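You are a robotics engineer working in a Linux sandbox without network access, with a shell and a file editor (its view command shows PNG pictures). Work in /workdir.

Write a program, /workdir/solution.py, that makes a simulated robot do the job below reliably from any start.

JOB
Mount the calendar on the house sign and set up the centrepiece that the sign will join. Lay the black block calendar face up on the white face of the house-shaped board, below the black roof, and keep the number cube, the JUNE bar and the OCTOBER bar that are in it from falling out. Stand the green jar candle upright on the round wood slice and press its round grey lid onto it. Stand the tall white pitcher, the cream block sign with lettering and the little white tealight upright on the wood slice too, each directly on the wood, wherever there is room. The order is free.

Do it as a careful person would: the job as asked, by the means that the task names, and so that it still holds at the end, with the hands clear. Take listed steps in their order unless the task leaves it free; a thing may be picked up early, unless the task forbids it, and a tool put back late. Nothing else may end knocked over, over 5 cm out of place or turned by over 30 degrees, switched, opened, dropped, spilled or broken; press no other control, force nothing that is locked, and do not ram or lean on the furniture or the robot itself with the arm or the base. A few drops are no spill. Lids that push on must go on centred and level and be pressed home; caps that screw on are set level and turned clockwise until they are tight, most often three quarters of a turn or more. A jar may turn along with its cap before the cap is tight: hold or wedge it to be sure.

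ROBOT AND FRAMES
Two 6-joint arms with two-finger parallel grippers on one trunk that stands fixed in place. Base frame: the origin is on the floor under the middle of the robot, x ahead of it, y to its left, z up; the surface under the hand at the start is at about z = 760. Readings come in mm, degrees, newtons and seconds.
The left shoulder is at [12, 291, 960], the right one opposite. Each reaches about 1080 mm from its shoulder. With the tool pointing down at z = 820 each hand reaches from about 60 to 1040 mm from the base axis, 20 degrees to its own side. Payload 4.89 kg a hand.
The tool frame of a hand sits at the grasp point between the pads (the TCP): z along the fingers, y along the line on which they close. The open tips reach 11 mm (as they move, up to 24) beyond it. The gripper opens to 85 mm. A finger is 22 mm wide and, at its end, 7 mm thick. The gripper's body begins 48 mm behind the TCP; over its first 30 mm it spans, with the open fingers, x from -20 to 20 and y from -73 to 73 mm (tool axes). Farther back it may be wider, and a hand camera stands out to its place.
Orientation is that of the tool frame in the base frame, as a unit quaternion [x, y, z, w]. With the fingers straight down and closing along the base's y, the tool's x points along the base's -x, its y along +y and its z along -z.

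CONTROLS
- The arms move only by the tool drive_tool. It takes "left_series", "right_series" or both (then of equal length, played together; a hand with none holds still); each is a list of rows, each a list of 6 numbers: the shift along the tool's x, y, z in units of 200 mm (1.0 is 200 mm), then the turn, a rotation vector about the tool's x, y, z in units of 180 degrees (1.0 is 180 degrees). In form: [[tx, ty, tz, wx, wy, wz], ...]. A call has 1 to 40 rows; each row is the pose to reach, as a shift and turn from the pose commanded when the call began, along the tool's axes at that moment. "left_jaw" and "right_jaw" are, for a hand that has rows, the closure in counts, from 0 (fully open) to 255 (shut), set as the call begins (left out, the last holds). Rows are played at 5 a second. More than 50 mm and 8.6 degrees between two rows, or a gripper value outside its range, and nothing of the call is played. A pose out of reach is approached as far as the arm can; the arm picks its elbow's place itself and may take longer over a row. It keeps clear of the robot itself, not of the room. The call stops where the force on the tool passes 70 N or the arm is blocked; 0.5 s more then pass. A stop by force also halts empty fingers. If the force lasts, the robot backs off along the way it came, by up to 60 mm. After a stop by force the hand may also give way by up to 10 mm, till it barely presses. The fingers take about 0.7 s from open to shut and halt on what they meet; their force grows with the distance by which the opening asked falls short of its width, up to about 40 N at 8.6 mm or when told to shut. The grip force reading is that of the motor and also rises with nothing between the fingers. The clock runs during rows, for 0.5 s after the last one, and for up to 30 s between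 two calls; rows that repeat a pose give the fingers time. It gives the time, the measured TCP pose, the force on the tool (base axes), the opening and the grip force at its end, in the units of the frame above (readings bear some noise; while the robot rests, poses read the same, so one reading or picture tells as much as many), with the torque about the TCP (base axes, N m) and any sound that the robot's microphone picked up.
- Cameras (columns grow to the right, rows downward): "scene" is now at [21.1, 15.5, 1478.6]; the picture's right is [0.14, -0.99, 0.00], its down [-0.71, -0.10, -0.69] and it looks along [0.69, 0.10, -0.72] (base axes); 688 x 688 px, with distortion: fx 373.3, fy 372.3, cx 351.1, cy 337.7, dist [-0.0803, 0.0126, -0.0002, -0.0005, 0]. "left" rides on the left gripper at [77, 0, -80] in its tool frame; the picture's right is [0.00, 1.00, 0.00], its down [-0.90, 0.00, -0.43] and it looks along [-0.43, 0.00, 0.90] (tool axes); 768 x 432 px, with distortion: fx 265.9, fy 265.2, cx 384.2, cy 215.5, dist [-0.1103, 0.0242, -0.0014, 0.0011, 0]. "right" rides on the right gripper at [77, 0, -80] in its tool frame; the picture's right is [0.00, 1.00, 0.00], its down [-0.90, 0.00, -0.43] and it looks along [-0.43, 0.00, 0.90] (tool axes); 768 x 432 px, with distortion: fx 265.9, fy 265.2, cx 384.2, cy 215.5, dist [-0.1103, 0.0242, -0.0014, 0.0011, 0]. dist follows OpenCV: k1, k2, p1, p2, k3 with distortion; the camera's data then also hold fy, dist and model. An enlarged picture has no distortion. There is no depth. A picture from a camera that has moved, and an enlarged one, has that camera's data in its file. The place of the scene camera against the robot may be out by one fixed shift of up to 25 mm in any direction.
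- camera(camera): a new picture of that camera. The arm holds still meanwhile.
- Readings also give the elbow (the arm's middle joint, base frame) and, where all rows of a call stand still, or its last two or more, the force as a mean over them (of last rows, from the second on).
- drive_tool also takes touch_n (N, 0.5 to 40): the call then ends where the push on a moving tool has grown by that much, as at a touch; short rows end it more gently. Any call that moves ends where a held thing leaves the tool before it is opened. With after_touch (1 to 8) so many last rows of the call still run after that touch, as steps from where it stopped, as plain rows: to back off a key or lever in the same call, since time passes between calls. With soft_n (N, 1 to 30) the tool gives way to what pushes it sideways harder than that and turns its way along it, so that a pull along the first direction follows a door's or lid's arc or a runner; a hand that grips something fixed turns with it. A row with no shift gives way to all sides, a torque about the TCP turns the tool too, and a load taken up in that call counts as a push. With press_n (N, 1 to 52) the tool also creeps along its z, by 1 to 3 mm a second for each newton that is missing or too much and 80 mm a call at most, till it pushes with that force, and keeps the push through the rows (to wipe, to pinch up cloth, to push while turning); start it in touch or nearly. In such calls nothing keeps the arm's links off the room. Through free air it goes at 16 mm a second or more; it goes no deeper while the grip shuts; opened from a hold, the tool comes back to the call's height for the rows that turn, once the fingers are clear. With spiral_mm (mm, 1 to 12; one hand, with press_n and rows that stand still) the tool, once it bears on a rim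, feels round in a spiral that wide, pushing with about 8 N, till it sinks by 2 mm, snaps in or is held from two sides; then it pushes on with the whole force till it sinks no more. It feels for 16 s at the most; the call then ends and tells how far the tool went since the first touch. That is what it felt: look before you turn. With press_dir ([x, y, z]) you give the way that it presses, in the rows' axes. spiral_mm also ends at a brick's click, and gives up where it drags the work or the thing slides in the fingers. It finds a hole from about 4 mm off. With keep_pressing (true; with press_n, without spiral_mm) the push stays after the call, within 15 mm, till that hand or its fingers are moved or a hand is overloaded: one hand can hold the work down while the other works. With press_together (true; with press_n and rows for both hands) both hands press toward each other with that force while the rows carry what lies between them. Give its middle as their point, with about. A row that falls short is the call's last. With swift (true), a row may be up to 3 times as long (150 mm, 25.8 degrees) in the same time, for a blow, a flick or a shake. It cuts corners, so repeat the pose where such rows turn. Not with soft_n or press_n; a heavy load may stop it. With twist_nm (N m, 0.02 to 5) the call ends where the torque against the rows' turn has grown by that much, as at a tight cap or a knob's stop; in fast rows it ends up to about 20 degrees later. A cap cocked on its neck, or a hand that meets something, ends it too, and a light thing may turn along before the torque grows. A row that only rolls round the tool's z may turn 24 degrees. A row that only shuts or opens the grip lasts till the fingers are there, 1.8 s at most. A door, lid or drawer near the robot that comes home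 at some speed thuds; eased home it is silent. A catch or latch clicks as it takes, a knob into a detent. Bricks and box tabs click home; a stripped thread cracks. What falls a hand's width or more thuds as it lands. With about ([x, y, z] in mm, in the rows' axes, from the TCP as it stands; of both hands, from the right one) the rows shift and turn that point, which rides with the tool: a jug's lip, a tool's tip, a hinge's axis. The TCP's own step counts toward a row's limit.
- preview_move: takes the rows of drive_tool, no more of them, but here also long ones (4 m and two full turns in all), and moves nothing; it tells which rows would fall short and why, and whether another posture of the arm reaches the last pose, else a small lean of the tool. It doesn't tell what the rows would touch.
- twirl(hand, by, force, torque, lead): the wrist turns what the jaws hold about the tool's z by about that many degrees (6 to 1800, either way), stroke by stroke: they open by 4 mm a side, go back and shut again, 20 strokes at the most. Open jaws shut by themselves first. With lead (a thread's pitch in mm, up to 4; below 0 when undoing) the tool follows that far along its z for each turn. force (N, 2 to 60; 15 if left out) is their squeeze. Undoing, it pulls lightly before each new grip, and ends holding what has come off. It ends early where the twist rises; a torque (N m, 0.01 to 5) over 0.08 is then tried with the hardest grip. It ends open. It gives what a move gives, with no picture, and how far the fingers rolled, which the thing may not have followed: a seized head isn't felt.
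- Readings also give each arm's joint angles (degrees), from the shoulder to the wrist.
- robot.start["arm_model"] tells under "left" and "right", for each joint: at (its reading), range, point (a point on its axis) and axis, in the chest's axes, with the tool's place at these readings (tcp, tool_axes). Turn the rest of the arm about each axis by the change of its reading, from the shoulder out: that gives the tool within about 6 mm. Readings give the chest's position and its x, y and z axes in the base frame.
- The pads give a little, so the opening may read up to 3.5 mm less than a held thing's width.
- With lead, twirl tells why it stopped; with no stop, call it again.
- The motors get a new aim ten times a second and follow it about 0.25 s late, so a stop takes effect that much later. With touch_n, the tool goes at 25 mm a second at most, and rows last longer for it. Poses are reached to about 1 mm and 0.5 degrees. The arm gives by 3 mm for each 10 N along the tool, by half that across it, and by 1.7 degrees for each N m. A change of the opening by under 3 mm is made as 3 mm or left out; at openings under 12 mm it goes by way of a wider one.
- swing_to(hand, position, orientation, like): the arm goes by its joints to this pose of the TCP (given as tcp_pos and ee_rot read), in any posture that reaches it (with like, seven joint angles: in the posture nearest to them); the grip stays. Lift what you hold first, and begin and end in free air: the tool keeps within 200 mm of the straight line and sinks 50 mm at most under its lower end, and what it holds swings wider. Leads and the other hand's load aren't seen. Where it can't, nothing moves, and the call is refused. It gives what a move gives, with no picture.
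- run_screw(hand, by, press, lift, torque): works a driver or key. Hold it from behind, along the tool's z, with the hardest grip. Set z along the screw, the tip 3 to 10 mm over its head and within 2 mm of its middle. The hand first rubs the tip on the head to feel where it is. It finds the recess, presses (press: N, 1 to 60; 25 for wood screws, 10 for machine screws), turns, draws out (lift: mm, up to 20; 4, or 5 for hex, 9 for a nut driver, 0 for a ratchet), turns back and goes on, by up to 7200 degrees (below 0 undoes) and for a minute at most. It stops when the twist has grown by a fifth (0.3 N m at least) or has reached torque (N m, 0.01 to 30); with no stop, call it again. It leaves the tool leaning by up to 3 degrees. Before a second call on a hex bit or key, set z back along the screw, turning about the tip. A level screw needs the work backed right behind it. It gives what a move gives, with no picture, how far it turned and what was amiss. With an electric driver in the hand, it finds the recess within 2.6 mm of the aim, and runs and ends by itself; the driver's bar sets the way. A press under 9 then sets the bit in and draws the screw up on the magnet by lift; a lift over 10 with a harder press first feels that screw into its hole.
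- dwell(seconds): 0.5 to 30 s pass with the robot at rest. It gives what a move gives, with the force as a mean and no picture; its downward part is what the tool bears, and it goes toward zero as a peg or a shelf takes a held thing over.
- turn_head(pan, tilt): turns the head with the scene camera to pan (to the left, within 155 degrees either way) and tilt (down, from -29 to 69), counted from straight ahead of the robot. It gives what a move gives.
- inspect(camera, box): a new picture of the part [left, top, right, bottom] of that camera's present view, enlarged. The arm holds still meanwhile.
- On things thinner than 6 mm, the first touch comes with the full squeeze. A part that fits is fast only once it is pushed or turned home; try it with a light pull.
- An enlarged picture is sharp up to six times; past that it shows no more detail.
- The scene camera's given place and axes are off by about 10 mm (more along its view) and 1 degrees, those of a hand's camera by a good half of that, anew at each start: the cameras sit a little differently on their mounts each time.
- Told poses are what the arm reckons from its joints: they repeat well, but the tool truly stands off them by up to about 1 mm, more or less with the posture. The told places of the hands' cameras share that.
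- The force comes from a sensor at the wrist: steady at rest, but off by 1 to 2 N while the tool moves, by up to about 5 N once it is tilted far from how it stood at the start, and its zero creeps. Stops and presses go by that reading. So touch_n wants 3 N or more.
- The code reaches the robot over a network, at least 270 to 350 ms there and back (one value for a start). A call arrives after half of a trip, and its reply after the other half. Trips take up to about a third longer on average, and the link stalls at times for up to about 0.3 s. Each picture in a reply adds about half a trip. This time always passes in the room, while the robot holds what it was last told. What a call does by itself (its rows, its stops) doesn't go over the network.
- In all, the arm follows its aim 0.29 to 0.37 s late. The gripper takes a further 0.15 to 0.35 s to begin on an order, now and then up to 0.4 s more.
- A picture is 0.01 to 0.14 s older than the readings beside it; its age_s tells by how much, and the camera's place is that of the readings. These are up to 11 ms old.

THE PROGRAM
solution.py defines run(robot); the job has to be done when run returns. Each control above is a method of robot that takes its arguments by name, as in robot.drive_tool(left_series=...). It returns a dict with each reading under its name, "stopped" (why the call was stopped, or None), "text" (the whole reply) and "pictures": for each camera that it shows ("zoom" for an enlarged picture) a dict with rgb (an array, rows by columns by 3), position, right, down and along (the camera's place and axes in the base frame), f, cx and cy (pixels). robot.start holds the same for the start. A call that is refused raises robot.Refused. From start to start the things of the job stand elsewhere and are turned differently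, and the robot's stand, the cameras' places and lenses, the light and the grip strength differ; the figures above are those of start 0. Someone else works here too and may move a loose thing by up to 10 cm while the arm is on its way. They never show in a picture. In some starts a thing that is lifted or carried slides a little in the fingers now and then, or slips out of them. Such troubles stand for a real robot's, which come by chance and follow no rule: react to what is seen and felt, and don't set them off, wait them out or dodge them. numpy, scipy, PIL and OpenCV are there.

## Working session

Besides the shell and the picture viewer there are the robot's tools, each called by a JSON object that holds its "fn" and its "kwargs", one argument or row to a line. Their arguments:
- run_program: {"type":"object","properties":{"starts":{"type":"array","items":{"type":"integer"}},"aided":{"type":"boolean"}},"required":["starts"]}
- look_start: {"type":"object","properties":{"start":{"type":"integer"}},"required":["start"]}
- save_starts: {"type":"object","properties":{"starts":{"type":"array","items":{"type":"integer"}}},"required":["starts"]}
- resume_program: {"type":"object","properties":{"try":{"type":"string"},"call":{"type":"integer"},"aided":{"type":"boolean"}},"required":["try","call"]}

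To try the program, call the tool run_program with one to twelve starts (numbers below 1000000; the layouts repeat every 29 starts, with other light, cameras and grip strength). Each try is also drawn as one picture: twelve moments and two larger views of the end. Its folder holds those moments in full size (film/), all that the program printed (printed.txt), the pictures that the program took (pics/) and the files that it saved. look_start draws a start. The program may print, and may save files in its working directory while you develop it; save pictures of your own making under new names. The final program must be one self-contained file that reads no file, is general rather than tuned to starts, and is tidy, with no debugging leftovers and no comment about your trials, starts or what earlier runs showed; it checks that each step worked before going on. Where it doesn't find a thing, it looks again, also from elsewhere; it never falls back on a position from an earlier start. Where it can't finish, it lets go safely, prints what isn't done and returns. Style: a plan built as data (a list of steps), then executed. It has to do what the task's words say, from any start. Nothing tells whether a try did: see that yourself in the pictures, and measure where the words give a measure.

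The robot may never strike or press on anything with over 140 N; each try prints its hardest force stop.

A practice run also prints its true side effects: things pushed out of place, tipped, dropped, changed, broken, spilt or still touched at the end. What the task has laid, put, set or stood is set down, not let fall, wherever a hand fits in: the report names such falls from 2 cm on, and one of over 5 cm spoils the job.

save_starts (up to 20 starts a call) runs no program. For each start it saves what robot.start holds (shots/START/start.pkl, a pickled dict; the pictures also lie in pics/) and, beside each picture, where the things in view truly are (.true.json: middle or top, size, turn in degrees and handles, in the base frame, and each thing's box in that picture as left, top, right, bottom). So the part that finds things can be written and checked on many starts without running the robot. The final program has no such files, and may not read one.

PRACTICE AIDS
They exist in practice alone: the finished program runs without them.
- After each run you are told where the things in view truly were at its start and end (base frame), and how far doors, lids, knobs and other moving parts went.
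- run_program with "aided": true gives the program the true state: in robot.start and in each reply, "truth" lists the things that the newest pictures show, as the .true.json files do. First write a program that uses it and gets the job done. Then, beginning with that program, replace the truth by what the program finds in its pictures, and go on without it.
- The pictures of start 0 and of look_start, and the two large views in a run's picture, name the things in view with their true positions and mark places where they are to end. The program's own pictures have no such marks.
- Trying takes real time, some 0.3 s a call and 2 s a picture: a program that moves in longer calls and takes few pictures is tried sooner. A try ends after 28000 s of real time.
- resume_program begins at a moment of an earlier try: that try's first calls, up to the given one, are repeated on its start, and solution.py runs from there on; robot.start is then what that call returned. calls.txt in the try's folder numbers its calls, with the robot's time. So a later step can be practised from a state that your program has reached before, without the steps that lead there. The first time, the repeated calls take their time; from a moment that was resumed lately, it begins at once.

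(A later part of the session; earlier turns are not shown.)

```bash
cd /workdir && cat p3_vision.py p4_motion.py
```

```text
# ---------------------------------------------------------------- seeing

TONE_WEIGHTS = np.array([1.0, 1.5, 1.5], np.float32)
COLOURS = {  # lowest and highest brightness, redness and yellowness
    "dark": ((-9, -0.2, -0.25), (-0.85, 0.2, 0.25)),
    "plaid": ((-9, -0.1, -0.15), (-0.45, 0.1, 0.15)),
    "pale": ((-0.5, -0.06, -0.07), (9, 0.06, 0.11)),
    "grey": ((-0.7, -0.05, -0.06), (0.1, -0.005, -0.005)),
    "wax": ((-0.5, 0.0, 0.01), (9, 0.035, 0.05)),
    "enamel": ((-0.6, 0.005, 0.025), (9, 0.045, 0.07)),
    "cream": ((-0.5, 0.015, 0.062), (9, 0.065, 0.15)),
    "green": ((-1.6, -0.4, 0.22), (0, -0.02, 2)),
    "sapwood": ((-0.8, 0.07, 0.18), (0.1, 0.2, 0.4)),
}


class View:
    """A picture with its camera; `fix` is the camera's mounting error (shift and turn in its own axes)."""

    def __init__(self, picture, fix=np.zeros(6), on_hand=True):
        told = Rotation.from_matrix(np.column_stack([picture["right"], picture["down"], picture["along"]]))
        self.axes = (told * Rotation.from_rotvec(fix[3:], degrees=True)).as_matrix()
        self.eye = np.asarray(picture["position"], float) + told.apply(fix[:3])
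        self.focal, self.middle = picture["f"], np.array([picture["cx"], picture["cy"]]) - 0.5
        self.rgb = picture["rgb"]
        self.glare = float((self.rgb.max(2) > 251).mean())
        rows, columns = np.indices(self.rgb.shape[:2])
        right, down = (columns - self.middle[0]) / self.focal, (rows - self.middle[1]) / self.focal
        past_fingers = (down < 0.155) | ((abs(right) < 0.29) & (down < 0.6))
        self.clear = (past_fingers | (not on_hand)).astype(np.uint8)

    def rays(self, pixels):
        rays = np.c_[(pixels - self.middle) / self.focal, np.ones(len(pixels))]
        return rays / np.linalg.norm(rays, axis=1, keepdims=True)

    def project(self, points):
        local = (points - self.eye) @ self.axes
        pixels = self.middle + self.focal * local[..., :2] / np.maximum(local[..., 2:], 1e-3)
        return np.clip(pixels, -9999, 9999).astype(np.float32)

    def hide(self, cylinders):
        for x, y, top, radius in cylinders:
            rims = np.vstack([ring(radius, z, 16, (x, y)) for z in (TABLE, top)])
            cv2.fillConvexPoly(self.clear, cv2.convexHull(self.project(rims).astype(np.int32)), 0)

    @cached_property
    def tones(self):
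        """Log brightness, redness and yellowness, each counted from the white of the table."""
        rgb = np.log(cv2.GaussianBlur(self.rgb.astype(np.float32), (0, 0), 0.8) + 15)
        tones = rgb @ np.array([[1 / 3, 1, 0.5], [1 / 3, -1, 0.5], [1 / 3, 0, -1]], np.float32)
        some = tones[::4, ::4].reshape(-1, 3)
        some = some[some[:, 0] > np.percentile(some[:, 0], 60)]
        some = some[some[:, 2] < np.percentile(some[:, 2], 10) + 0.05]
        return tones - np.median(some, axis=0)

    def sample(self, points):
        """Tones at a 2-d array of points, and whether they are shown."""
        pixels = self.project(points)
        return (cv2.remap(self.tones, pixels, None, cv2.INTER_LINEAR, borderMode=cv2.BORDER_REPLICATE),
                cv2.remap(self.clear, pixels, None, cv2.INTER_NEAREST) > 0)

    def plane(self, xs, ys, z):
        return self.sample(np.stack(np.meshgrid(xs, ys, [z], indexing="ij"), -1)[:, :, 0])

    def colour_fit(self, tones, colour):
        """How well the tones show the colour (0 to 1); glare makes them less telling."""
        low, high = np.array(COLOURS[colour], np.float32)
        outside = np.maximum(low - tones, tones - high) - 0.1 * self.glare
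        return np.clip(1 - (outside / np.array([0.2, 0.025, 0.025], np.float32)).max(-1), 0, 1)


def edge_field(tones, shown):
    """Each pixel's edge direction as a complex number of twice its angle, of length near 1 on any clear edge."""
    dx, dy = (cv2.Sobel(tones * TONE_WEIGHTS, cv2.CV_32F, *order) / 8 for order in ((0, 1), (1, 0)))
    power = (dx * dx + dy * dy).sum(-1)
    floor = 0.005 ** 2 + 3 * np.percentile(power[shown], 35)
    field = np.stack([(dx * dx - dy * dy).sum(-1), 2 * (dx * dy).sum(-1)], -1) * (shown / (power + floor))[..., None]
    return cv2.GaussianBlur(field.astype(np.float32), (0, 0), 0.9).view(np.complex64)[..., 0]


def candidates(view, thing, area, foot, count, cell=2.0):
    """The places in the area where the thing's outline and colours fit best."""
    pad = int(thing.radius / cell) + 2
    xs, ys = (np.arange(low - pad * cell, high + pad * cell, cell) for low, high in area.T)
    size = len(xs) - 2 * pad, len(ys) - 2 * pad
    planes = {z: view.plane(xs, ys, foot + z) for z in {*thing.outline[:, 2], *(p[0, 2] for _, p in thing.colours)}}
    if not all(shown.any() for _, shown in planes.values()):
        return []
    fields = {z: edge_field(*planes[z]) for z in set(thing.outline[:, 2])}
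    maps = [view.colour_fit(planes[p[0, 2]][0], colour) * planes[p[0, 2]][1] for colour, p in thing.colours]

    def window(image, point):
        i, j = np.rint(point[:2] / cell).astype(int) + pad
        return image[i:i + size[0], j:j + size[1]]

    best, best_yaw = np.zeros(size, np.float32), np.zeros(size)
    outline = thing.outline[::max(1, len(thing.outline) // 60)]
    for yaw in np.arange(0, thing.period or 1, 5):
        phases = np.exp(-2j * np.radians(outline[:, 4] + yaw)).astype(np.complex64)
        score = sum(window(fields[p[2]], q) * phase
                    for p, q, phase in zip(outline, turned(outline[:, :3], yaw), phases)).real / len(outline)
        score = np.maximum(score, 0)
        for image, (_, points) in zip(maps, thing.colours):
            score *= 0.2 + 0.8 * sum(window(image, p) for p in turned(points, yaw)) / len(points)
        best_yaw[score > best] = yaw
        best = np.maximum(best, score)
    found = []
    while len(found) < count and best.max() > 0.05:
        i, j = np.unravel_index(best.argmax(), size)
        found.append((float(best[i, j]), np.array([xs[i + pad], ys[j + pad], foot, best_yaw[i, j]])))
        best[max(0, i - 6):i + 7, max(0, j - 6):j + 7] = 0
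    return found


def fit_outline(view, thing, place):
    """Moves the outline onto the picture's edges. Gives how well it then matches (0 to 1) and the thing's place."""
    place, outline = np.array(place, float), thing.outline
    for reach in (6.0, 3.0, 1.8, 1.5):
        normal, points = direction(outline[:, 4] + place[3]), to_world(place, outline[:, :3])
        facing = ((view.eye - points) * normal).sum(1) > 0
        points[facing, 2] = place[2] + outline[facing, 3]
        offsets = np.linspace(-reach, reach, 25)
        lines = points[:, None] + offsets[:, None] * normal[:, None]
        (before, _), (middle, shown), (after, _) = (view.sample(lines + side * np.cross(normal, UP)[:, None])
                                                    for side in (-1, 0, 1))
        slope = np.gradient((before + middle + after) / 3 * TONE_WEIGHTS, offsets, axis=1)
        across = np.linalg.norm(slope, axis=2) * (slope[..., 0] * outline[:, 5:] <= 0)
        along = np.linalg.norm((after - before) / 2 * TONE_WEIGHTS, axis=2)
        peaks = np.pad((across[:, 1:-1] > across[:, :-2]) & (across[:, 1:-1] >= across[:, 2:]), ((0, 0), (1, 1)))
        pick = np.arange(len(outline)), (np.sqrt(across) * peaks * np.exp(-(offsets / reach) ** 2)).argmax(1)
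        shown = shown.all(1)
        found = shown & peaks[pick] & (across[pick] > 0.008)
        if found.sum() < 12:
            return 0.0, place
        wanted, normal = offsets[pick[1]][found], normal[found]
        arm = np.cross(points[found] - place[:3], normal)[:, 2] * np.pi / 180 if thing.period else np.ones(len(wanted))
        matrix, weight = np.c_[normal[:, :2], arm], np.ones(len(wanted))
        for _ in range(8):
            change = np.linalg.solve((matrix.T * weight) @ matrix + 0.05 * np.eye(3), (matrix.T * weight) @ wanted)
            miss = wanted - matrix @ change
            weight = 1 / (1 + (4 * miss / reach) ** 2)
        place += [change[0], change[1], 0, change[2] if thing.period else 0]
    blur = max(0.8, 1.2 * np.linalg.norm(view.eye - place[:3]) / view.focal)
    across, along = across[pick][found] ** 2, along[pick][found] ** 2
    clarity = np.maximum(across - along, 0) / (across + along + 0.012 ** 2)
    return float(clarity[abs(miss) < blur].sum() / max(shown.sum(), 0.6 * len(outline))), place


def fit(view, thing, place):
    """As fit_outline, with the thing's colours counted in."""
    match, place = fit_outline(view, thing, place)
    for colour, points in thing.colours:
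        tones, shown = view.sample(to_world(place, points)[None])
        match *= (view.colour_fit(tones, colour) * shown).sum() / max(shown.sum(), 0.5 * shown.size)
    return float(match), place


def calibrate(pictures):
    """The mounting error of a hand camera that makes rays to the same spots meet."""
    sift, spotted = cv2.SIFT_create(1500, contrastThreshold=0.02), []
    for picture in pictures:
        keys, marks = sift.detectAndCompute(cv2.cvtColor(picture["rgb"], cv2.COLOR_RGB2GRAY), None)
        if len(keys) < 2:
            raise Trouble("a picture shows nothing")
        spotted.append((View(picture).rays(np.array([key.pt for key in keys]) - 0.25), marks))
    pairs = [(i, j, spotted[i][0][m.queryIdx], spotted[j][0][m.trainIdx])
             for i in range(len(pictures)) for j in range(i)
             for m, other in cv2.BFMatcher().knnMatch(spotted[i][1], spotted[j][1], k=2)
             if m.distance < 0.8 * other.distance]
    if len(pairs) < 100:
        raise Trouble("the pictures show too few spots")
    first, second, first_rays, second_rays = map(np.array, zip(*pairs))

    def meeting(fix):
        views = [View(picture, fix) for picture in pictures]
        axes, eyes = np.array([v.axes for v in views]), np.array([v.eye for v in views])
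        a, b = np.einsum("nij,nj->ni", axes[first], first_rays), np.einsum("nij,nj->ni", axes[second], second_rays)
        across, base = np.cross(a, b), eyes[second] - eyes[first]
        sine = np.linalg.norm(across, axis=1) + 1e-9
        depth = (np.cross(base, b) * across).sum(1) / sine ** 2
        return (base * across).sum(1) / sine, eyes[first, 2] + depth * a[:, 2], sine

    fix = np.zeros(6)
    miss, height, sine = meeting(fix)
    likely = (abs(miss) < 30) & (abs(height - TABLE - 40) < 100) & (sine > 0.1)
    for scale in (3.0, 0.5):
        fix = least_squares(lambda f: np.r_[meeting(f)[0][likely], f[:3] / 16, f[3:] / 2], fix,
                            loss="cauchy", f_scale=scale).x
    if (abs(meeting(fix)[0][likely]) < 1).sum() < 100:
        raise Trouble("too few spots match between the pictures")
    return fix


# ---------------------------------------------------------------- moving

class Body:
    """The robot, what it knows of the table, and moves that keep clear of what it knows."""

    def __init__(self, robot):
        self.robot, self.now = robot, robot.start
        chest = np.array(robot.start["chest position"])
        self.arms = {hand: Arm(robot.start["arm_model"][hand], chest) for hand in SIDE}
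        self.places = {}
        self.at_work = None
        self.lid_fast = False

    def call(self, control, **arguments):
        try:
            reply = getattr(self.robot, control)(**arguments)
        except self.robot.Refused as refusal:
            raise Trouble(f"{control} was refused: {refusal}") from None
        heard = " ".join(line for line in reply["text"].splitlines() if line.startswith("heard"))
        if "snap" in heard or "pop" in heard:
            self.lid_fast = heard.rfind("snap") > heard.rfind("pop")
        if "left_tcp_pos" in reply:
            self.now = reply
        return reply

    def pose(self, hand):
        axes = Rotation.from_quat(self.now[hand + "_ee_rot"]).as_matrix()
        angles = Rotation.from_matrix(axes @ FINGERS_DOWN).as_euler("ZYX", degrees=True) * [1, -1, 1]
        return self.arms[hand].unwound(np.r_[self.now[hand + "_tcp_pos"], angles])

    def force(self, hand):
        return np.array(self.now[hand + "_contact_force"])

    def opening(self, hand):
        return self.now[hand + "_gripper_width"]

    def drive(self, paths, step=45.0, turn=8.0, ease=False, rest=0, jaw=None, **options):
        """Leads each hand through its waypoints. Gives the reason if the move was stopped on the way."""
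        hands = list(paths)
        waypoints = np.stack([[self.pose(hand), *paths[hand]] for hand in hands], 1)
        poses = resample(waypoints, step, turn, ease)
        poses = np.concatenate([poses, poses[[-1] * rest]])
        if jaw is not None:
            options.update({hand + "_jaw": int(round(255 * (1 - jaw / OPEN))) for hand in hands})
        while len(poses) > 1:
            count = min(40, int(np.cumprod(abs(poses[1:, :, 3] - poses[0, :, 3]).max(1) < 150).sum()))
            for k, hand in enumerate(hands):
                origin, rows = tool_axes(poses[0, k]), poses[1:count + 1, k]
                turns = Rotation.from_matrix(origin.T @ tool_axes(rows)).as_rotvec(degrees=True)
                options[hand + "_series"] = np.c_[(rows[:, :3] - poses[0, k, :3]) @ origin / 200, turns / 180].tolist()
            stopped = self.call("drive_tool", **options)["stopped"]
            if stopped:
                return stopped
            poses = poses[count:]
        return None

    def move(self, paths, **options):
        stopped = self.drive(paths, **options)
        if stopped:
            raise Trouble(stopped)

    def settle(self, goals, within=0.7):
        """Takes out what is left of the error after a move."""
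        for _ in range(3):
            if all(np.abs(self.pose(hand) - goal).max() < within for hand, goal in goals.items()):
                return
            self.move({hand: [goal] for hand, goal in goals.items()}, step=10, rest=1)

    def set_jaws(self, hands, opening):
        self.move({hand: [self.pose(hand)] for hand in hands}, jaw=opening, rest=4)

    def obstacles(self, but=None, above=TABLE):
        parts = np.vstack([np.zeros(4)] + [body(name, place) for name, place in self.places.items() if name != but])
        return parts[(parts[:, 2] > above + 4) | (parts[:, 3] == 0)]

    def clearance(self, hand, waypoints, opening, obstacles, floor=TABLE):
        """The least room that hand and arm have along the waypoints; very negative if out of reach."""
        reached, centres, radii = self.arms[hand].posture(resample(np.atleast_2d(waypoints), 20, 8), opening)
        if not reached.all():
            return -999.0
        across = np.linalg.norm(centres[..., None, :2] - obstacles[:, :2], axis=-1) - obstacles[:, 3]
        room = (gap(across, centres[..., 2:] - obstacles[:, 2]) - radii[:, None]).min()
        return float(min(room, (centres[:, 8:, 2] - radii[8:]).min() - floor))

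    def travel(self, hand, goal):
        """Takes the open, empty hand to a pose, over whatever stands in the way."""
        arm, start, obstacles = self.arms[hand], self.pose(hand), self.obstacles()
        goal = arm.unwound(goal)

        def aloft(pose, z):
            """The pose at this height, drawn in until it is in reach."""
            inward = np.r_[direction(bearing(arm.base - pose[:3])), 0, 0, 0]
            steps = at_height(pose, max(z, pose[2])) + np.outer(range(0, 300, 20), inward)
            return steps[int(arm.posture(steps, OPEN)[0].argmax())]

        def midway(a, b):
            """A pose between the two, well inside the arm's reach."""
            spot = arm.base + 550 * direction(bearing(a[:3] + b[:3] - 2 * arm.base))
            return np.r_[spot[:2], max(a[2], b[2]), arm.outward(spot), 0, 0]

        ends = [(aloft(start, z), aloft(goal, z)) for z in TABLE + np.array([150, 240, 330, 420])]
        routes = [[goal]] + [[a, b, goal] for a, b in ends] + [[a, midway(a, b), b, goal] for a, b in ends]
        rooms = [self.clearance(hand, resample([start, *route], 20, 8)[1:], OPEN, obstacles) for route in routes]
        enough = min(30, max(rooms) - 1)
        if enough < -3:
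            raise Trouble(f"the {hand} hand finds no free way")
        self.move({hand: next(route for route, room in zip(routes, rooms) if room >= enough)}, jaw=OPEN)

    def park(self, hand):
        spot = np.array([330, 620 * SIDE[hand], TABLE + 420])
        goal = np.r_[spot, self.arms[hand].outward(spot), 0, 0]
        if np.abs(self.pose(hand) - goal).max() > 10:
            self.travel(hand, goal)

    def park_both(self):
        for hand in SIDE:
            self.park(hand)

    def use_only(self, hand):
        self.park("left" if hand == "right" else "right")
        self.at_work = hand
```

```bash
cd /workdir && cat p5_finding.py p7_plan.py
```

```text
# ---------------------------------------------------------------- finding

FAR_BOX, NEAR_BOX = [158, 0, 610, 254], [200, 70, 568, 330]
CALIBRATION_VIEWS = (  # spot on the table (left hand's side), distance, heading from straight out, tilt
    (680, 0, 430, 80, -7), (800, 80, 520, 45, 15), (750, 40, 450, 0, 10), (500, 110, 460, 0, -22),
    (580, 60, 520, -35, -7), (620, 80, 440, -85, -18), (760, 100, 440, -60, 12))
FAINT = 0.3      # the least match that is worth a closer look
LID_SEAT = 85.0  # the height of the lid's foot over the jar's when it lies on it


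def aimed(target, distance, heading, tilt):
    """The hand pose that has the target in the middle of the far box."""
    sight = tool_axes([0, 0, 0, heading, tilt, 0]) @ (HAND_CAMERA + distance * np.array([-0.122, 0, 0.993]))
    return np.r_[target - sight, heading, tilt, 0]


class Finder(Body):
    """Keeps `places` up to date by looking."""

    def __init__(self, robot):
        super().__init__(robot)
        self.fixes, self.last_view, self.overview = {}, {}, []

    def picture(self, camera, box):
        return self.call("inspect", camera=camera, box=box)["pictures"]["zoom"]

    def view(self, hand, box):
        return View(self.picture(hand, box), self.fixes.get(hand, np.zeros(6)))

    def calibrated(self, hand):
        return hand in self.fixes

    def calibrate_camera(self, hand):
        self.move({each: [at_height(self.pose(each), max(self.pose(each)[2], TABLE + 360))] for each in SIDE})
        self.use_only(hand)
        pictures = []
        for x, y, distance, heading, tilt in CALIBRATION_VIEWS:
            target = np.array([x, y * SIDE[hand], TABLE])
            self.travel(hand, aimed(target, distance, self.arms[hand].outward(target) + heading * SIDE[hand], tilt))
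            pictures.append(self.picture(hand, FAR_BOX))
        self.fixes[hand] = calibrate(pictures)

    def look_round(self):
        """Views of the whole table from the head."""
        self.park_both()
        self.call("turn_head", pan=0, tilt=45)
        scene = self.robot.start["pictures"]["scene"]
        half, last = 0.44 * scene["f"], len(scene["rgb"])
        boxes = [np.tile([scene["cx"] + side * half, scene["cy"]], 2) + [-half, -half, half, half]
                 for side in (-1, 0, 1)]
        return [View(self.picture("scene", np.clip(box, 0, last).tolist()), on_hand=False) for box in boxes]

    def supports(self, name):
        """What the thing could stand on, lowest first: x, y, z of its foot there, radius."""
        found = [[0, 0, TABLE, np.inf]]
        if name not in ("house", "slice"):
            for other in (other for other in ("house", "slice") if other in self.places):
                found.append(body(other, self.places[other])[0] - [0, 0, 0, 15])
        if name == "lid" and "jar" in self.places:
            found.append(np.r_[self.places["jar"][:3] + LID_SEAT * UP, 30])
        return np.array(found)

    def locate(self, view, name, near):
        """How well the thing is seen near this place, and where."""
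        thing, supports, found = THINGS[name], self.supports(name), [(0.0, near)]
        area = near[:2] + np.array([[-140], [140]])
        if name in ("house", "slice"):
            view.hide(self.obstacles(name, above=TABLE + thing.height)[1:])
        for *_, foot, _ in (s for s in supports if apart(s, near) < s[3] + 200):
            for _, place in candidates(view, thing, area, foot, 3):
                match, place = fit(view, thing, place)
                within = ((WORK_AREA[0] < place[:2]) & (place[:2] < WORK_AREA[1])).all()
                if within and foot == max(s[2] for s in supports if apart(s, place) < s[3]):
                    found.append((match, place))
        return max(found, key=lambda entry: entry[0])

    def viewpoint(self, name, near):
        """A hand and its pose to see the place from, as nearly from above as reach and room allow."""
        thing, obstacles = THINGS[name], self.obstacles()
        target = near[:3] + thing.height * UP
        hands = sorted(SIDE, key=lambda hand: apart(self.arms[hand].base, target) - 150 * (hand == self.at_work))
        for tilt, further, hand, turn in product((-7, 3, 13, 23, 33, 43), (0, 80, 160), hands, (0, 45, -45)):
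            pose = aimed(target, max(260, 2.4 * thing.radius) + further, self.arms[hand].outward(target) + turn, tilt)
            if self.clearance(hand, pose, OPEN, obstacles) > 30:
                return hand, pose
        return None, None

    def look(self, name, near):
        """Looks for the thing near a place, and again from over it where it lies off to one side."""
        for _ in range(3):
            hand, pose = self.viewpoint(name, near)
            if hand is None:
                return False
            self.use_only(hand)
            self.travel(hand, pose)
            view = self.view(hand, FAR_BOX)
            match, place = self.locate(view, name, near)
            if match < FAINT or apart(place, near) < 50:
                found = match > THINGS[name].sure
                if found:
                    self.places[name], self.last_view[name] = place, view
                return found
            near = place
        return False

    def guesses(self, name):
        """Where the thing was last, then what the head camera suggests, then the whole table bit by bit."""
        if name in self.places:
            yield self.places[name]
            self.overview = []
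        for _ in range(2):
            self.overview = self.overview or self.look_round()
            found = [entry for view, support in product(self.overview, self.supports(name))
                     for entry in candidates(view, THINGS[name], WORK_AREA, support[2], 3, cell=3.0)]
            tried = []
            for _, place in sorted(found, key=lambda entry: -entry[0]):
                if len(tried) < 3 and all(apart(place, other) > 80 for other in tried):
                    tried.append(place)
                    yield place
            self.overview = []
        for x, y in product((500, 730, 960), range(-600, 601, 240)):
            yield np.array([x, y, TABLE, 0.0])

    def find(self, name):
        if name == "jar" and self.lid_is_on():
            name = "lid"
        if not any(self.look(name, near) for near in self.guesses(name)):
            raise Blocked(f"the {name} is not to be seen")

    def known(self, name):
        return name in self.places

    def lid_is_on(self):
        return self.known("lid") and self.known("jar") and self.places["lid"][2] == self.places["jar"][2] + LID_SEAT

    def check_again(self, hand, name, place):
        """A last look from over the thing, which someone may have moved meanwhile."""
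        match, seen = fit_outline(self.view(hand, NEAR_BOX), THINGS[name], place)
        if match < FAINT or apart(seen, place) > 7:
            raise Trouble(f"the {name} is no longer where it was")


# ---------------------------------------------------------------- the plan

@dataclass(frozen=True)
class Step:
    """`holds` checks the step and `do` carries it out; both take the worker and the arguments."""
    what: str
    holds: Callable
    do: Callable
    arguments: tuple = ()


def put_step(what, name, support, spot, yaws=ANY_YAW, within=14):
    return Step(what, Worker.is_put, Worker.put, (name, support, spot, yaws, within))


PLAN = [
    *(Step(f"calibrate the {hand} hand's camera", Worker.calibrated, Worker.calibrate_camera, (hand,))
      for hand in SIDE),
    *(Step(f"find the {name}", Worker.known, Worker.find, (name,))
      for name in ("pitcher", "slice", "house", "calendar", "jar", "sign", "lid", "tealight")),
    put_step("lay the calendar on the house sign", "calendar", "house", (0, 3), (0,), within=5),
    put_step("stand the tealight on the wood slice", "tealight", "slice", (102, -12)),
    put_step("stand the jar candle on the wood slice", "jar", "slice", (22, -75)),
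    put_step("stand the block sign on the wood slice", "sign", "slice", (-88, 8), (-90, 90)),
    Step("lay the lid on the jar", Worker.lid_is_laid, Worker.lay_lid),
    Step("press the lid home", Worker.lid_is_fast, Worker.press_lid),
    put_step("stand the pitcher on the wood slice", "pitcher", "slice", (22, 70)),
]
ROUNDS, TRIES = 3, 6


def carry_out(worker, step):
    """Checks the step and does it until it holds. Gives whether it holds and whether it was brought about."""
    for attempt in range(TRIES + 1):
        try:
            if step.holds(worker, *step.arguments):
                return True, attempt > 0
            if attempt < TRIES:
                step.do(worker, *step.arguments)
        except Trouble as trouble:
            print(f"{step.what}: {trouble}")
            if isinstance(trouble, Blocked):
                break
    return False, False


def work_through(worker):
    """Takes the steps in order; one that fails waits until another has changed something.

    Gives the steps that do not hold, and whether any was brought about.
    """
    pending, waiting, begun, any_work = list(PLAN), [], Counter(), False
    while pending:
        step = pending.pop(0)
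        begun[step] += 1
        holds, worked = carry_out(worker, step)
        any_work |= worked
        if not holds:
            waiting.append(step)
        elif worked:
            pending = [other for other in waiting if begun[other] < ROUNDS] + pending
            waiting = [other for other in waiting if other not in pending]
    return waiting, any_work


def run(robot):
    worker = Worker(robot)
    for _ in range(ROUNDS):
        undone, any_work = work_through(worker)
        if not any_work:
            break
    try:
        worker.park_both()
    except Trouble as trouble:
        print(f"draw the hands back: {trouble}")
    print("Not done: " + "; ".join(step.what for step in undone) if undone else "All done.")
```

```bash
cd /workdir && cat p6_handling.py
```

```text
# ---------------------------------------------------------------- handling

HOVER = 100.0  # how far from a thing the hand starts its approach
ROOMY = 20.0   # a clearance beyond which more is no better
ANY_YAW = tuple(range(0, 360, 15))
REGRIP_SPOTS = ((40, 0), (20, 55), (20, -55), (-40, 0))  # on the wood slice, from its middle
PINCH_TILT, PINCH_FORCE = 15.0, 20.0
PINCH_HEIGHT, PINCH_SPREAD = 15.3, 38.5  # each TCP from the lid's foot and from its axis, with the tips on its edge


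class Worker(Finder):
    """Picks things up and sets them down."""

    def __init__(self, robot):
        super().__init__(robot)
        self.blocked = []
        self.lid_pressed = False

    def goals(self, support, spot, yaws):
        """Places on the support; the spot is in its own frame on the house and in the base's axes on the slice."""
        origin = self.places[support] + [0, 0, THINGS[support].body[0][3], 0]
        origin[3] *= support == "house"
        return [np.r_[to_world(origin, [*spot, 0]), origin[3] + yaw] for yaw in yaws]

    def is_put(self, name, support, spot, yaws, within):
        self.find(support)
        self.find(name)
        place = self.places[name]
        return any(apart(place, goal) < within and place[2] == goal[2]
                   and abs(wrap(place[3] - goal[3])) * bool(THINGS[name].period) < within
                   for goal in self.goals(support, spot, yaws))

    def put(self, name, support, spot, yaws, _):
        goals = self.goals(support, spot, yaws)
        way = self.way_to(name, goals) or self.way_aside(name, goals)
        if not way:
            raise Blocked(f"there is no way to take the {name} to the {support}")
        self.transfer(*way)

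    def way_to(self, name, goals):
        """The way to one of the goals or, where no grip serves both ends, to the slice, to take the thing anew."""
        place = self.places[name]
        starts = [place] if THINGS[name].period else [np.r_[place[:3], yaw] for yaw in ANY_YAW]
        picks, puts = self.stances(name, starts, picking=True), self.stances(name, goals)
        way = self.best_way(name, picks, puts)
        if way or not picks or name != "calendar" or not self.known("slice"):
            return way
        for spot in REGRIP_SPOTS:
            stages = [stage for stage in self.goals("slice", spot, ANY_YAW) if self.stances(name, [stage], among=puts)]
            if way := self.best_way(name, picks, self.stances(name, stages, among=picks)):
                return way
        return None

    def way_aside(self, name, goals):
        """The way to set the tall pitcher aside on bare table, so that an arm gets past it to the thing."""
        pitcher, view = self.places.get("pitcher"), self.last_view.get("pitcher")
        if name == "pitcher" or pitcher is None or pitcher[2] != TABLE:
            return None
        for distance, angle in product((90, 140, 190), np.arange(0.0, 360, 30)):
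            aside = pitcher + np.r_[distance * direction(angle), 0]
            ground = np.vstack([ring(radius, 0, 36) for radius in (20, 40, 60, 80)]) + aside[:3]
            tones, shown = view.sample(ground[None])
            hidden = np.linalg.norm(ground - pitcher[:3], axis=1) < 100
            if (hidden | (shown & (view.colour_fit(tones, "pale") > 0.3))).all():
                self.places["pitcher"] = aside
                frees = self.way_to(name, goals)
                self.places["pitcher"] = pitcher
                if frees and (way := self.way_to("pitcher", [aside])):
                    return way
        return None

    def stances(self, name, places, picking=False, among=None):
        """For each hand and grip, the poses that hold the thing at these places with room, each with its cost."""
        found = {}
        for place in places:
            obstacles = self.obstacles(name, place[2])
            spare = ROOMY if picking else spare_room(name, place, obstacles)
            for hand, grip in product(SIDE, GRIPS[name]) if among is None else among:
                pose = self.arms[hand].unwound(grip.pose_at(place))
                room = min(spare, self.clearance(hand, [pose, backed(pose, HOVER)], grip.wide, obstacles, place[2]))
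                if room > 3:
                    cost = max(0, ROOMY - room) + max(0, 15 - grip.wide + grip.width) / 2
                    cost += abs(pose[4]) / 5 + grip.pose[2] / 8
                    cost += abs(pose[3] - self.arms[hand].outward(pose)) / 40 + apart(pose, self.arms[hand].base) / 100
                    cost += self.clutter(name, pose, grip) if picking else 0
                    found.setdefault((hand, grip), []).append((cost, pose))
        return found

    def clutter(self, name, pose, grip):
        """The cost of finger tips that come down low where the picture shows edges, or where they were blocked."""
        cost = 15 * sum(apart(pose, other) < 15 and abs(wrap(pose[3] - other[3], 180)) < 25 for other in self.blocked)
        if name == "tealight":
            foot = np.r_[self.places[name][:3], pose[3]]
            for side in (-1, 1):
                tip = [[(x, side * (grip.wide / 2 + y), 4) for x in range(-15, 16)] for y in range(14)]
                tones, _ = self.last_view[name].sample(np.array([to_world(foot, row) for row in tip]))
                cost += 200 * np.hypot(*np.gradient(tones[..., 0])).mean()
        return cost

    def best_way(self, name, picks, puts):
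        """The cheapest hand, grip and free route between these stances, as arguments for `transfer`."""
        pairs = [(pick_cost + put_cost + abs(pick[3] - put[3]) / 40, hand, grip, pick, put)
                 for hand, grip in picks if (hand, grip) in puts
                 for (pick_cost, pick), (put_cost, put) in product(picks[hand, grip], puts[hand, grip])]
        obstacles = self.obstacles(name)
        for extra, (_, hand, grip, pick, put) in product((0, 25, 60, 100), sorted(pairs, key=lambda p: p[0])[:8]):
            for route in self.routes(name, grip, pick, put):
                route = raised(route, extra)
                if self.clearance(hand, route, grip.width, obstacles) > 8 and all(
                        spare_room(name, grip.place_of(pose), obstacles) > 8 for pose in route):
                    return name, hand, grip, pick, route
        return None

    def routes(self, name, grip, pick, put):
        """Lines of poses close over the table and over whatever is low, those with least height to fall first."""
        low = self.obstacles(name)
        low = low[low[:, 2] < TABLE + 40]
        found = []
        for bend in range(-160, 161, 40):
            middle = (pick + put) / 2 + np.r_[bend * direction(bearing(put - pick) + 90), 0, 0, 0]
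            if bend and middle[0] < min(pick[0], put[0]):
                continue
            route, risk = resample([pick, middle, put], 12, 4), 0
            for pose in route:
                place = grip.place_of(pose)
                foot = low[side_gaps(name, place, low) < 20, 2].max(initial=0) + 10
                foot = max(foot, TABLE + THINGS[name].lift)
                pose[2] = foot + grip.pose[2]
                risk += (foot - self.resting(name, place)[2]) ** 2
            found.append((risk, route))
        return [route for _, route in sorted(found, key=lambda entry: entry[0])]

    def transfer(self, name, hand, grip, pick, route):
        self.use_only(hand)
        self.travel(hand, backed(pick, HOVER))
        self.check_again(hand, name, self.places[name])
        try:
            unloaded = self.take(name, hand, grip, pick)
            try:
                self.carry(hand, grip, route)
            finally:
                if self.holding(hand, grip):
                    self.set_down(hand, grip, unloaded)
                self.places[name] = self.resting(name, grip.place_of(self.pose(hand)))
        finally:
            self.set_jaws([hand], grip.wide)
            self.move({hand: [backed(self.pose(hand), HOVER)]}, step=20)

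    def holding(self, hand, grip):
        return max(2.0, grip.width - 5) < self.opening(hand) < grip.width + 4

    def take(self, name, hand, grip, pick):
        """Grips the thing. Gives the upward force that the hand read while it was empty."""
        self.move({hand: [backed(pick, 55)]}, step=15, rest=3, jaw=grip.wide)
        self.settle({hand: backed(pick, 55)})
        if self.drive({hand: [pick]}, step=4, touch_n=4):
            self.blocked.append(pick)
            raise Trouble(f"the fingers met something on their way to the {name}")
        self.settle({hand: pick})
        unloaded = self.force(hand)[2]
        self.set_jaws([hand], grip.squeeze)
        if not self.holding(hand, grip):
            raise Trouble(f"the fingers closed to {self.opening(hand):.0f} mm, not on the {name}")
        return unloaded

    def carry(self, hand, grip, route):
        """Feels its way along the route, a little higher after each touch; goes back if it cannot get past."""
        passed = 0
        for extra in (0, 12, 24, 36):
            ahead = raised(route[passed:], extra)
            stopped = self.drive({hand: ahead[:1]}, step=6, rest=1) or self.drive({hand: ahead}, touch_n=3.5)
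            if not stopped:
                return self.settle({hand: ahead[-1]}, within=1.2)
            if not self.holding(hand, grip):
                raise Trouble(stopped)
            passed += max(0, int(np.abs(ahead - self.pose(hand)).sum(1).argmin()) - 1)
        self.move({hand: raised(route[passed::-1], extra)})
        raise Trouble("the way is barred")

    def set_down(self, hand, grip, unloaded):
        """Lowers the thing until what is under it takes its weight."""
        weight = float(np.clip(unloaded - self.force(hand)[2], 0, 8))
        lowest = at_height(self.pose(hand), TABLE + grip.pose[2] - 4)
        self.drive({hand: [lowest]}, step=2, touch_n=3 + 0.7 * weight)

    def resting(self, name, place):
        return np.r_[place[:2], max(s[2] for s in self.supports(name) if apart(s, place) < s[3]), place[3]]

    # The lid is wider than the gripper opens: four finger tips, two of each hand, hold it by its edge.

    def pinch_poses(self, centre, axis, spread):
        return {hand: self.arms[hand].unwound(np.r_[centre + side * spread * direction(axis),
                                                    axis - 90 - 90 * side, PINCH_TILT, 0])
                for hand, side in SIDE.items()}

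    def pinch_axis(self, centres):
        """The direction between the two hands that leaves them most room at all these places."""
        def beside(centre):
            return np.array([part for part in self.obstacles("lid") if apart(part, centre) > 20])

        def room(axis):
            return min(ROOMY, *(self.clearance(hand, [pose, raised(pose, HOVER)], OPEN, beside(centre))
                                for centre in centres for spread in (PINCH_SPREAD, PINCH_SPREAD + 14)
                                for hand, pose in self.pinch_poses(centre, axis, spread).items()))

        axis = max(np.arange(30.0, 151, 10), key=lambda axis: room(axis) - abs(axis - 90) / 10)
        if room(axis) < 2:
            raise Blocked("there is no room for two hands round the lid")
        return axis

    def pinch_middle(self):
        return (self.pose("left") + self.pose("right"))[:3] / 2

    def pinch_spread(self):
        return apart(self.pose("left"), self.pose("right")) / 2

    def shift_pinch(self, centre, axis, spread=None, **options):
        """Moves both hands without turning them. Gives the reason if they were stopped."""
        goals = self.pinch_poses(centre, axis, spread or self.pinch_spread())
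        return self.drive({hand: [np.r_[goal[:3], self.pose(hand)[3:]]] for hand, goal in goals.items()}, **options)

    def squeeze(self, centre, axis, zero):
        """Brings the hands level with each other round the centre and makes them push with the pinch force."""
        for _ in range(8):
            push = (self.force("left") - self.force("right") - zero) @ direction(axis) / 2
            level = abs(self.pose("left")[2] - self.pose("right")[2]) < 1
            if abs(push - PINCH_FORCE) < 3.5 and level and np.abs(self.pinch_middle() - centre).max() < 0.8:
                break
            spread = self.pinch_spread() - np.clip(0.22 * (PINCH_FORCE - push), -2.5, 3)
            self.shift_pinch(centre, axis, max(spread, PINCH_SPREAD - 3), step=4, rest=2)
        if push < PINCH_FORCE / 2 or abs(self.pinch_spread() - PINCH_SPREAD) > 2.5:
            raise Trouble("the lid is not between the fingers")

    def with_lid_pinched(self, tips, goal, action):
        """Closes both hands in on the lid's edge, `tips` over its foot, runs the action and lets go."""
        lid, loose = self.places["lid"], PINCH_SPREAD + 14
        centre = lid[:3] + (PINCH_HEIGHT + tips) * UP
        axis = self.pinch_axis([centre] if goal is None else [centre, goal])
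        for hand in ("right", "left"):
            self.travel(hand, self.pinch_poses(centre + HOVER * UP, axis, loose + 20)[hand])
        self.check_again("right", "lid", lid)
        try:
            above = self.pinch_poses(centre + 30 * UP, axis, loose)
            self.move({hand: [pose] for hand, pose in above.items()}, step=15, rest=2)
            self.settle(above)
            if self.shift_pinch(centre, axis, step=4, touch_n=4):
                raise Trouble("the fingers met something on their way to the lid")
            self.settle(self.pinch_poses(centre, axis, loose))
            zero = self.force("left") - self.force("right")
            self.shift_pinch(centre, axis, PINCH_SPREAD + 2, step=2, rest=2)
            self.squeeze(centre, axis, zero)
            action(centre, axis, zero)
        finally:
            for _ in range(3):
                if not self.shift_pinch(self.pinch_middle(), axis, loose, step=3):
                    break
            self.shift_pinch(self.pinch_middle() + HOVER * UP, axis, loose + 20, step=15)

    def bring_lid(self, goal, height, axis, zero):
        """Takes the pinched lid over to the goal at this height and lowers it until it rests."""
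        start = self.pinch_middle()
        over = [np.r_[start[:2] + share * (goal - start)[:2], height] for share in (0, 0.5, 1)]
        for point in (start + 15 * UP, *over, goal + 12 * UP):
            if self.shift_pinch(point, axis, step=14, ease=True, rest=2):
                self.squeeze(self.pinch_middle(), axis, zero)
            self.places["lid"] = self.resting("lid", np.r_[point, 0])
            self.squeeze(point, axis, zero)
        hanging = (self.force("left") + self.force("right"))[2]
        for above in range(8, -7, -2):
            self.shift_pinch(goal + above * UP, axis, step=4, rest=2)
            if (self.force("left") + self.force("right"))[2] - hanging > 3:
                return
        raise Trouble("the lid did not come to rest")

    def lid_is_laid(self):
        self.find("lid")
        if not self.lid_is_on():
            self.find("jar")
        return self.lid_is_on()

    def lay_lid(self):
        """Lays the lid on the jar, or back where it was if it finds no rest there."""
        if self.places["jar"][2] == TABLE:
            raise Blocked("the jar is not on the slice yet")
        seat = self.places["jar"][:3] + (LID_SEAT + PINCH_HEIGHT) * UP

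        def carry(origin, axis, zero):
            try:
                self.bring_lid(seat, seat[2] + 16, axis, zero)
            except Trouble:
                self.squeeze(self.pinch_middle(), axis, zero)
                self.bring_lid(origin, seat[2] + 16, axis, zero)
                raise

        self.lid_pressed = False
        self.with_lid_pinched(0, seat, carry)

    def lid_is_fast(self):
        return self.lid_pressed and self.lid_fast and self.lid_is_on()

    def press_lid(self):
        """Presses the lid home with shut fingers. A lid that lies off the middle is first brought in line."""
        if not self.lid_is_laid():
            raise Blocked("the lid is not on the jar")
        if apart(self.places["lid"], self.places["jar"]) > 2.5:
            self.centre_lid()
        top = self.places["lid"][:3] + (THINGS["lid"].height + tip_reach(0)) * UP
        poses = [np.r_[top, self.arms["right"].outward(top) + turn, 0, 0] for turn in (0, 45, -45, 90, -90)]
        pose = max(poses, key=lambda p: min(ROOMY, self.clearance("right", p, 0, self.obstacles(above=top[2]))))
        self.use_only("right")
        self.travel("right", raised(pose, 60))
        try:
            self.move({"right": [raised(pose, 12)]}, step=10, rest=4, jaw=0)
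            self.drive({"right": [raised(pose, -5)]}, step=2, touch_n=4)
            self.drive({"right": [self.pose("right")]}, rest=7, press_n=35)
            self.lid_pressed = True
        finally:
            self.move({"right": [raised(pose, HOVER)]}, step=20)
        if not self.lid_fast:
            self.centre_lid()

    def centre_lid(self):
        """Finger tips that span both the lid's edge and the jar's wall push the two into line."""
        def note(*_):
            self.places["jar"][:2] = self.places["lid"][:2] = self.pinch_middle()[:2]

        self.with_lid_pinched(-10, None, note)
```

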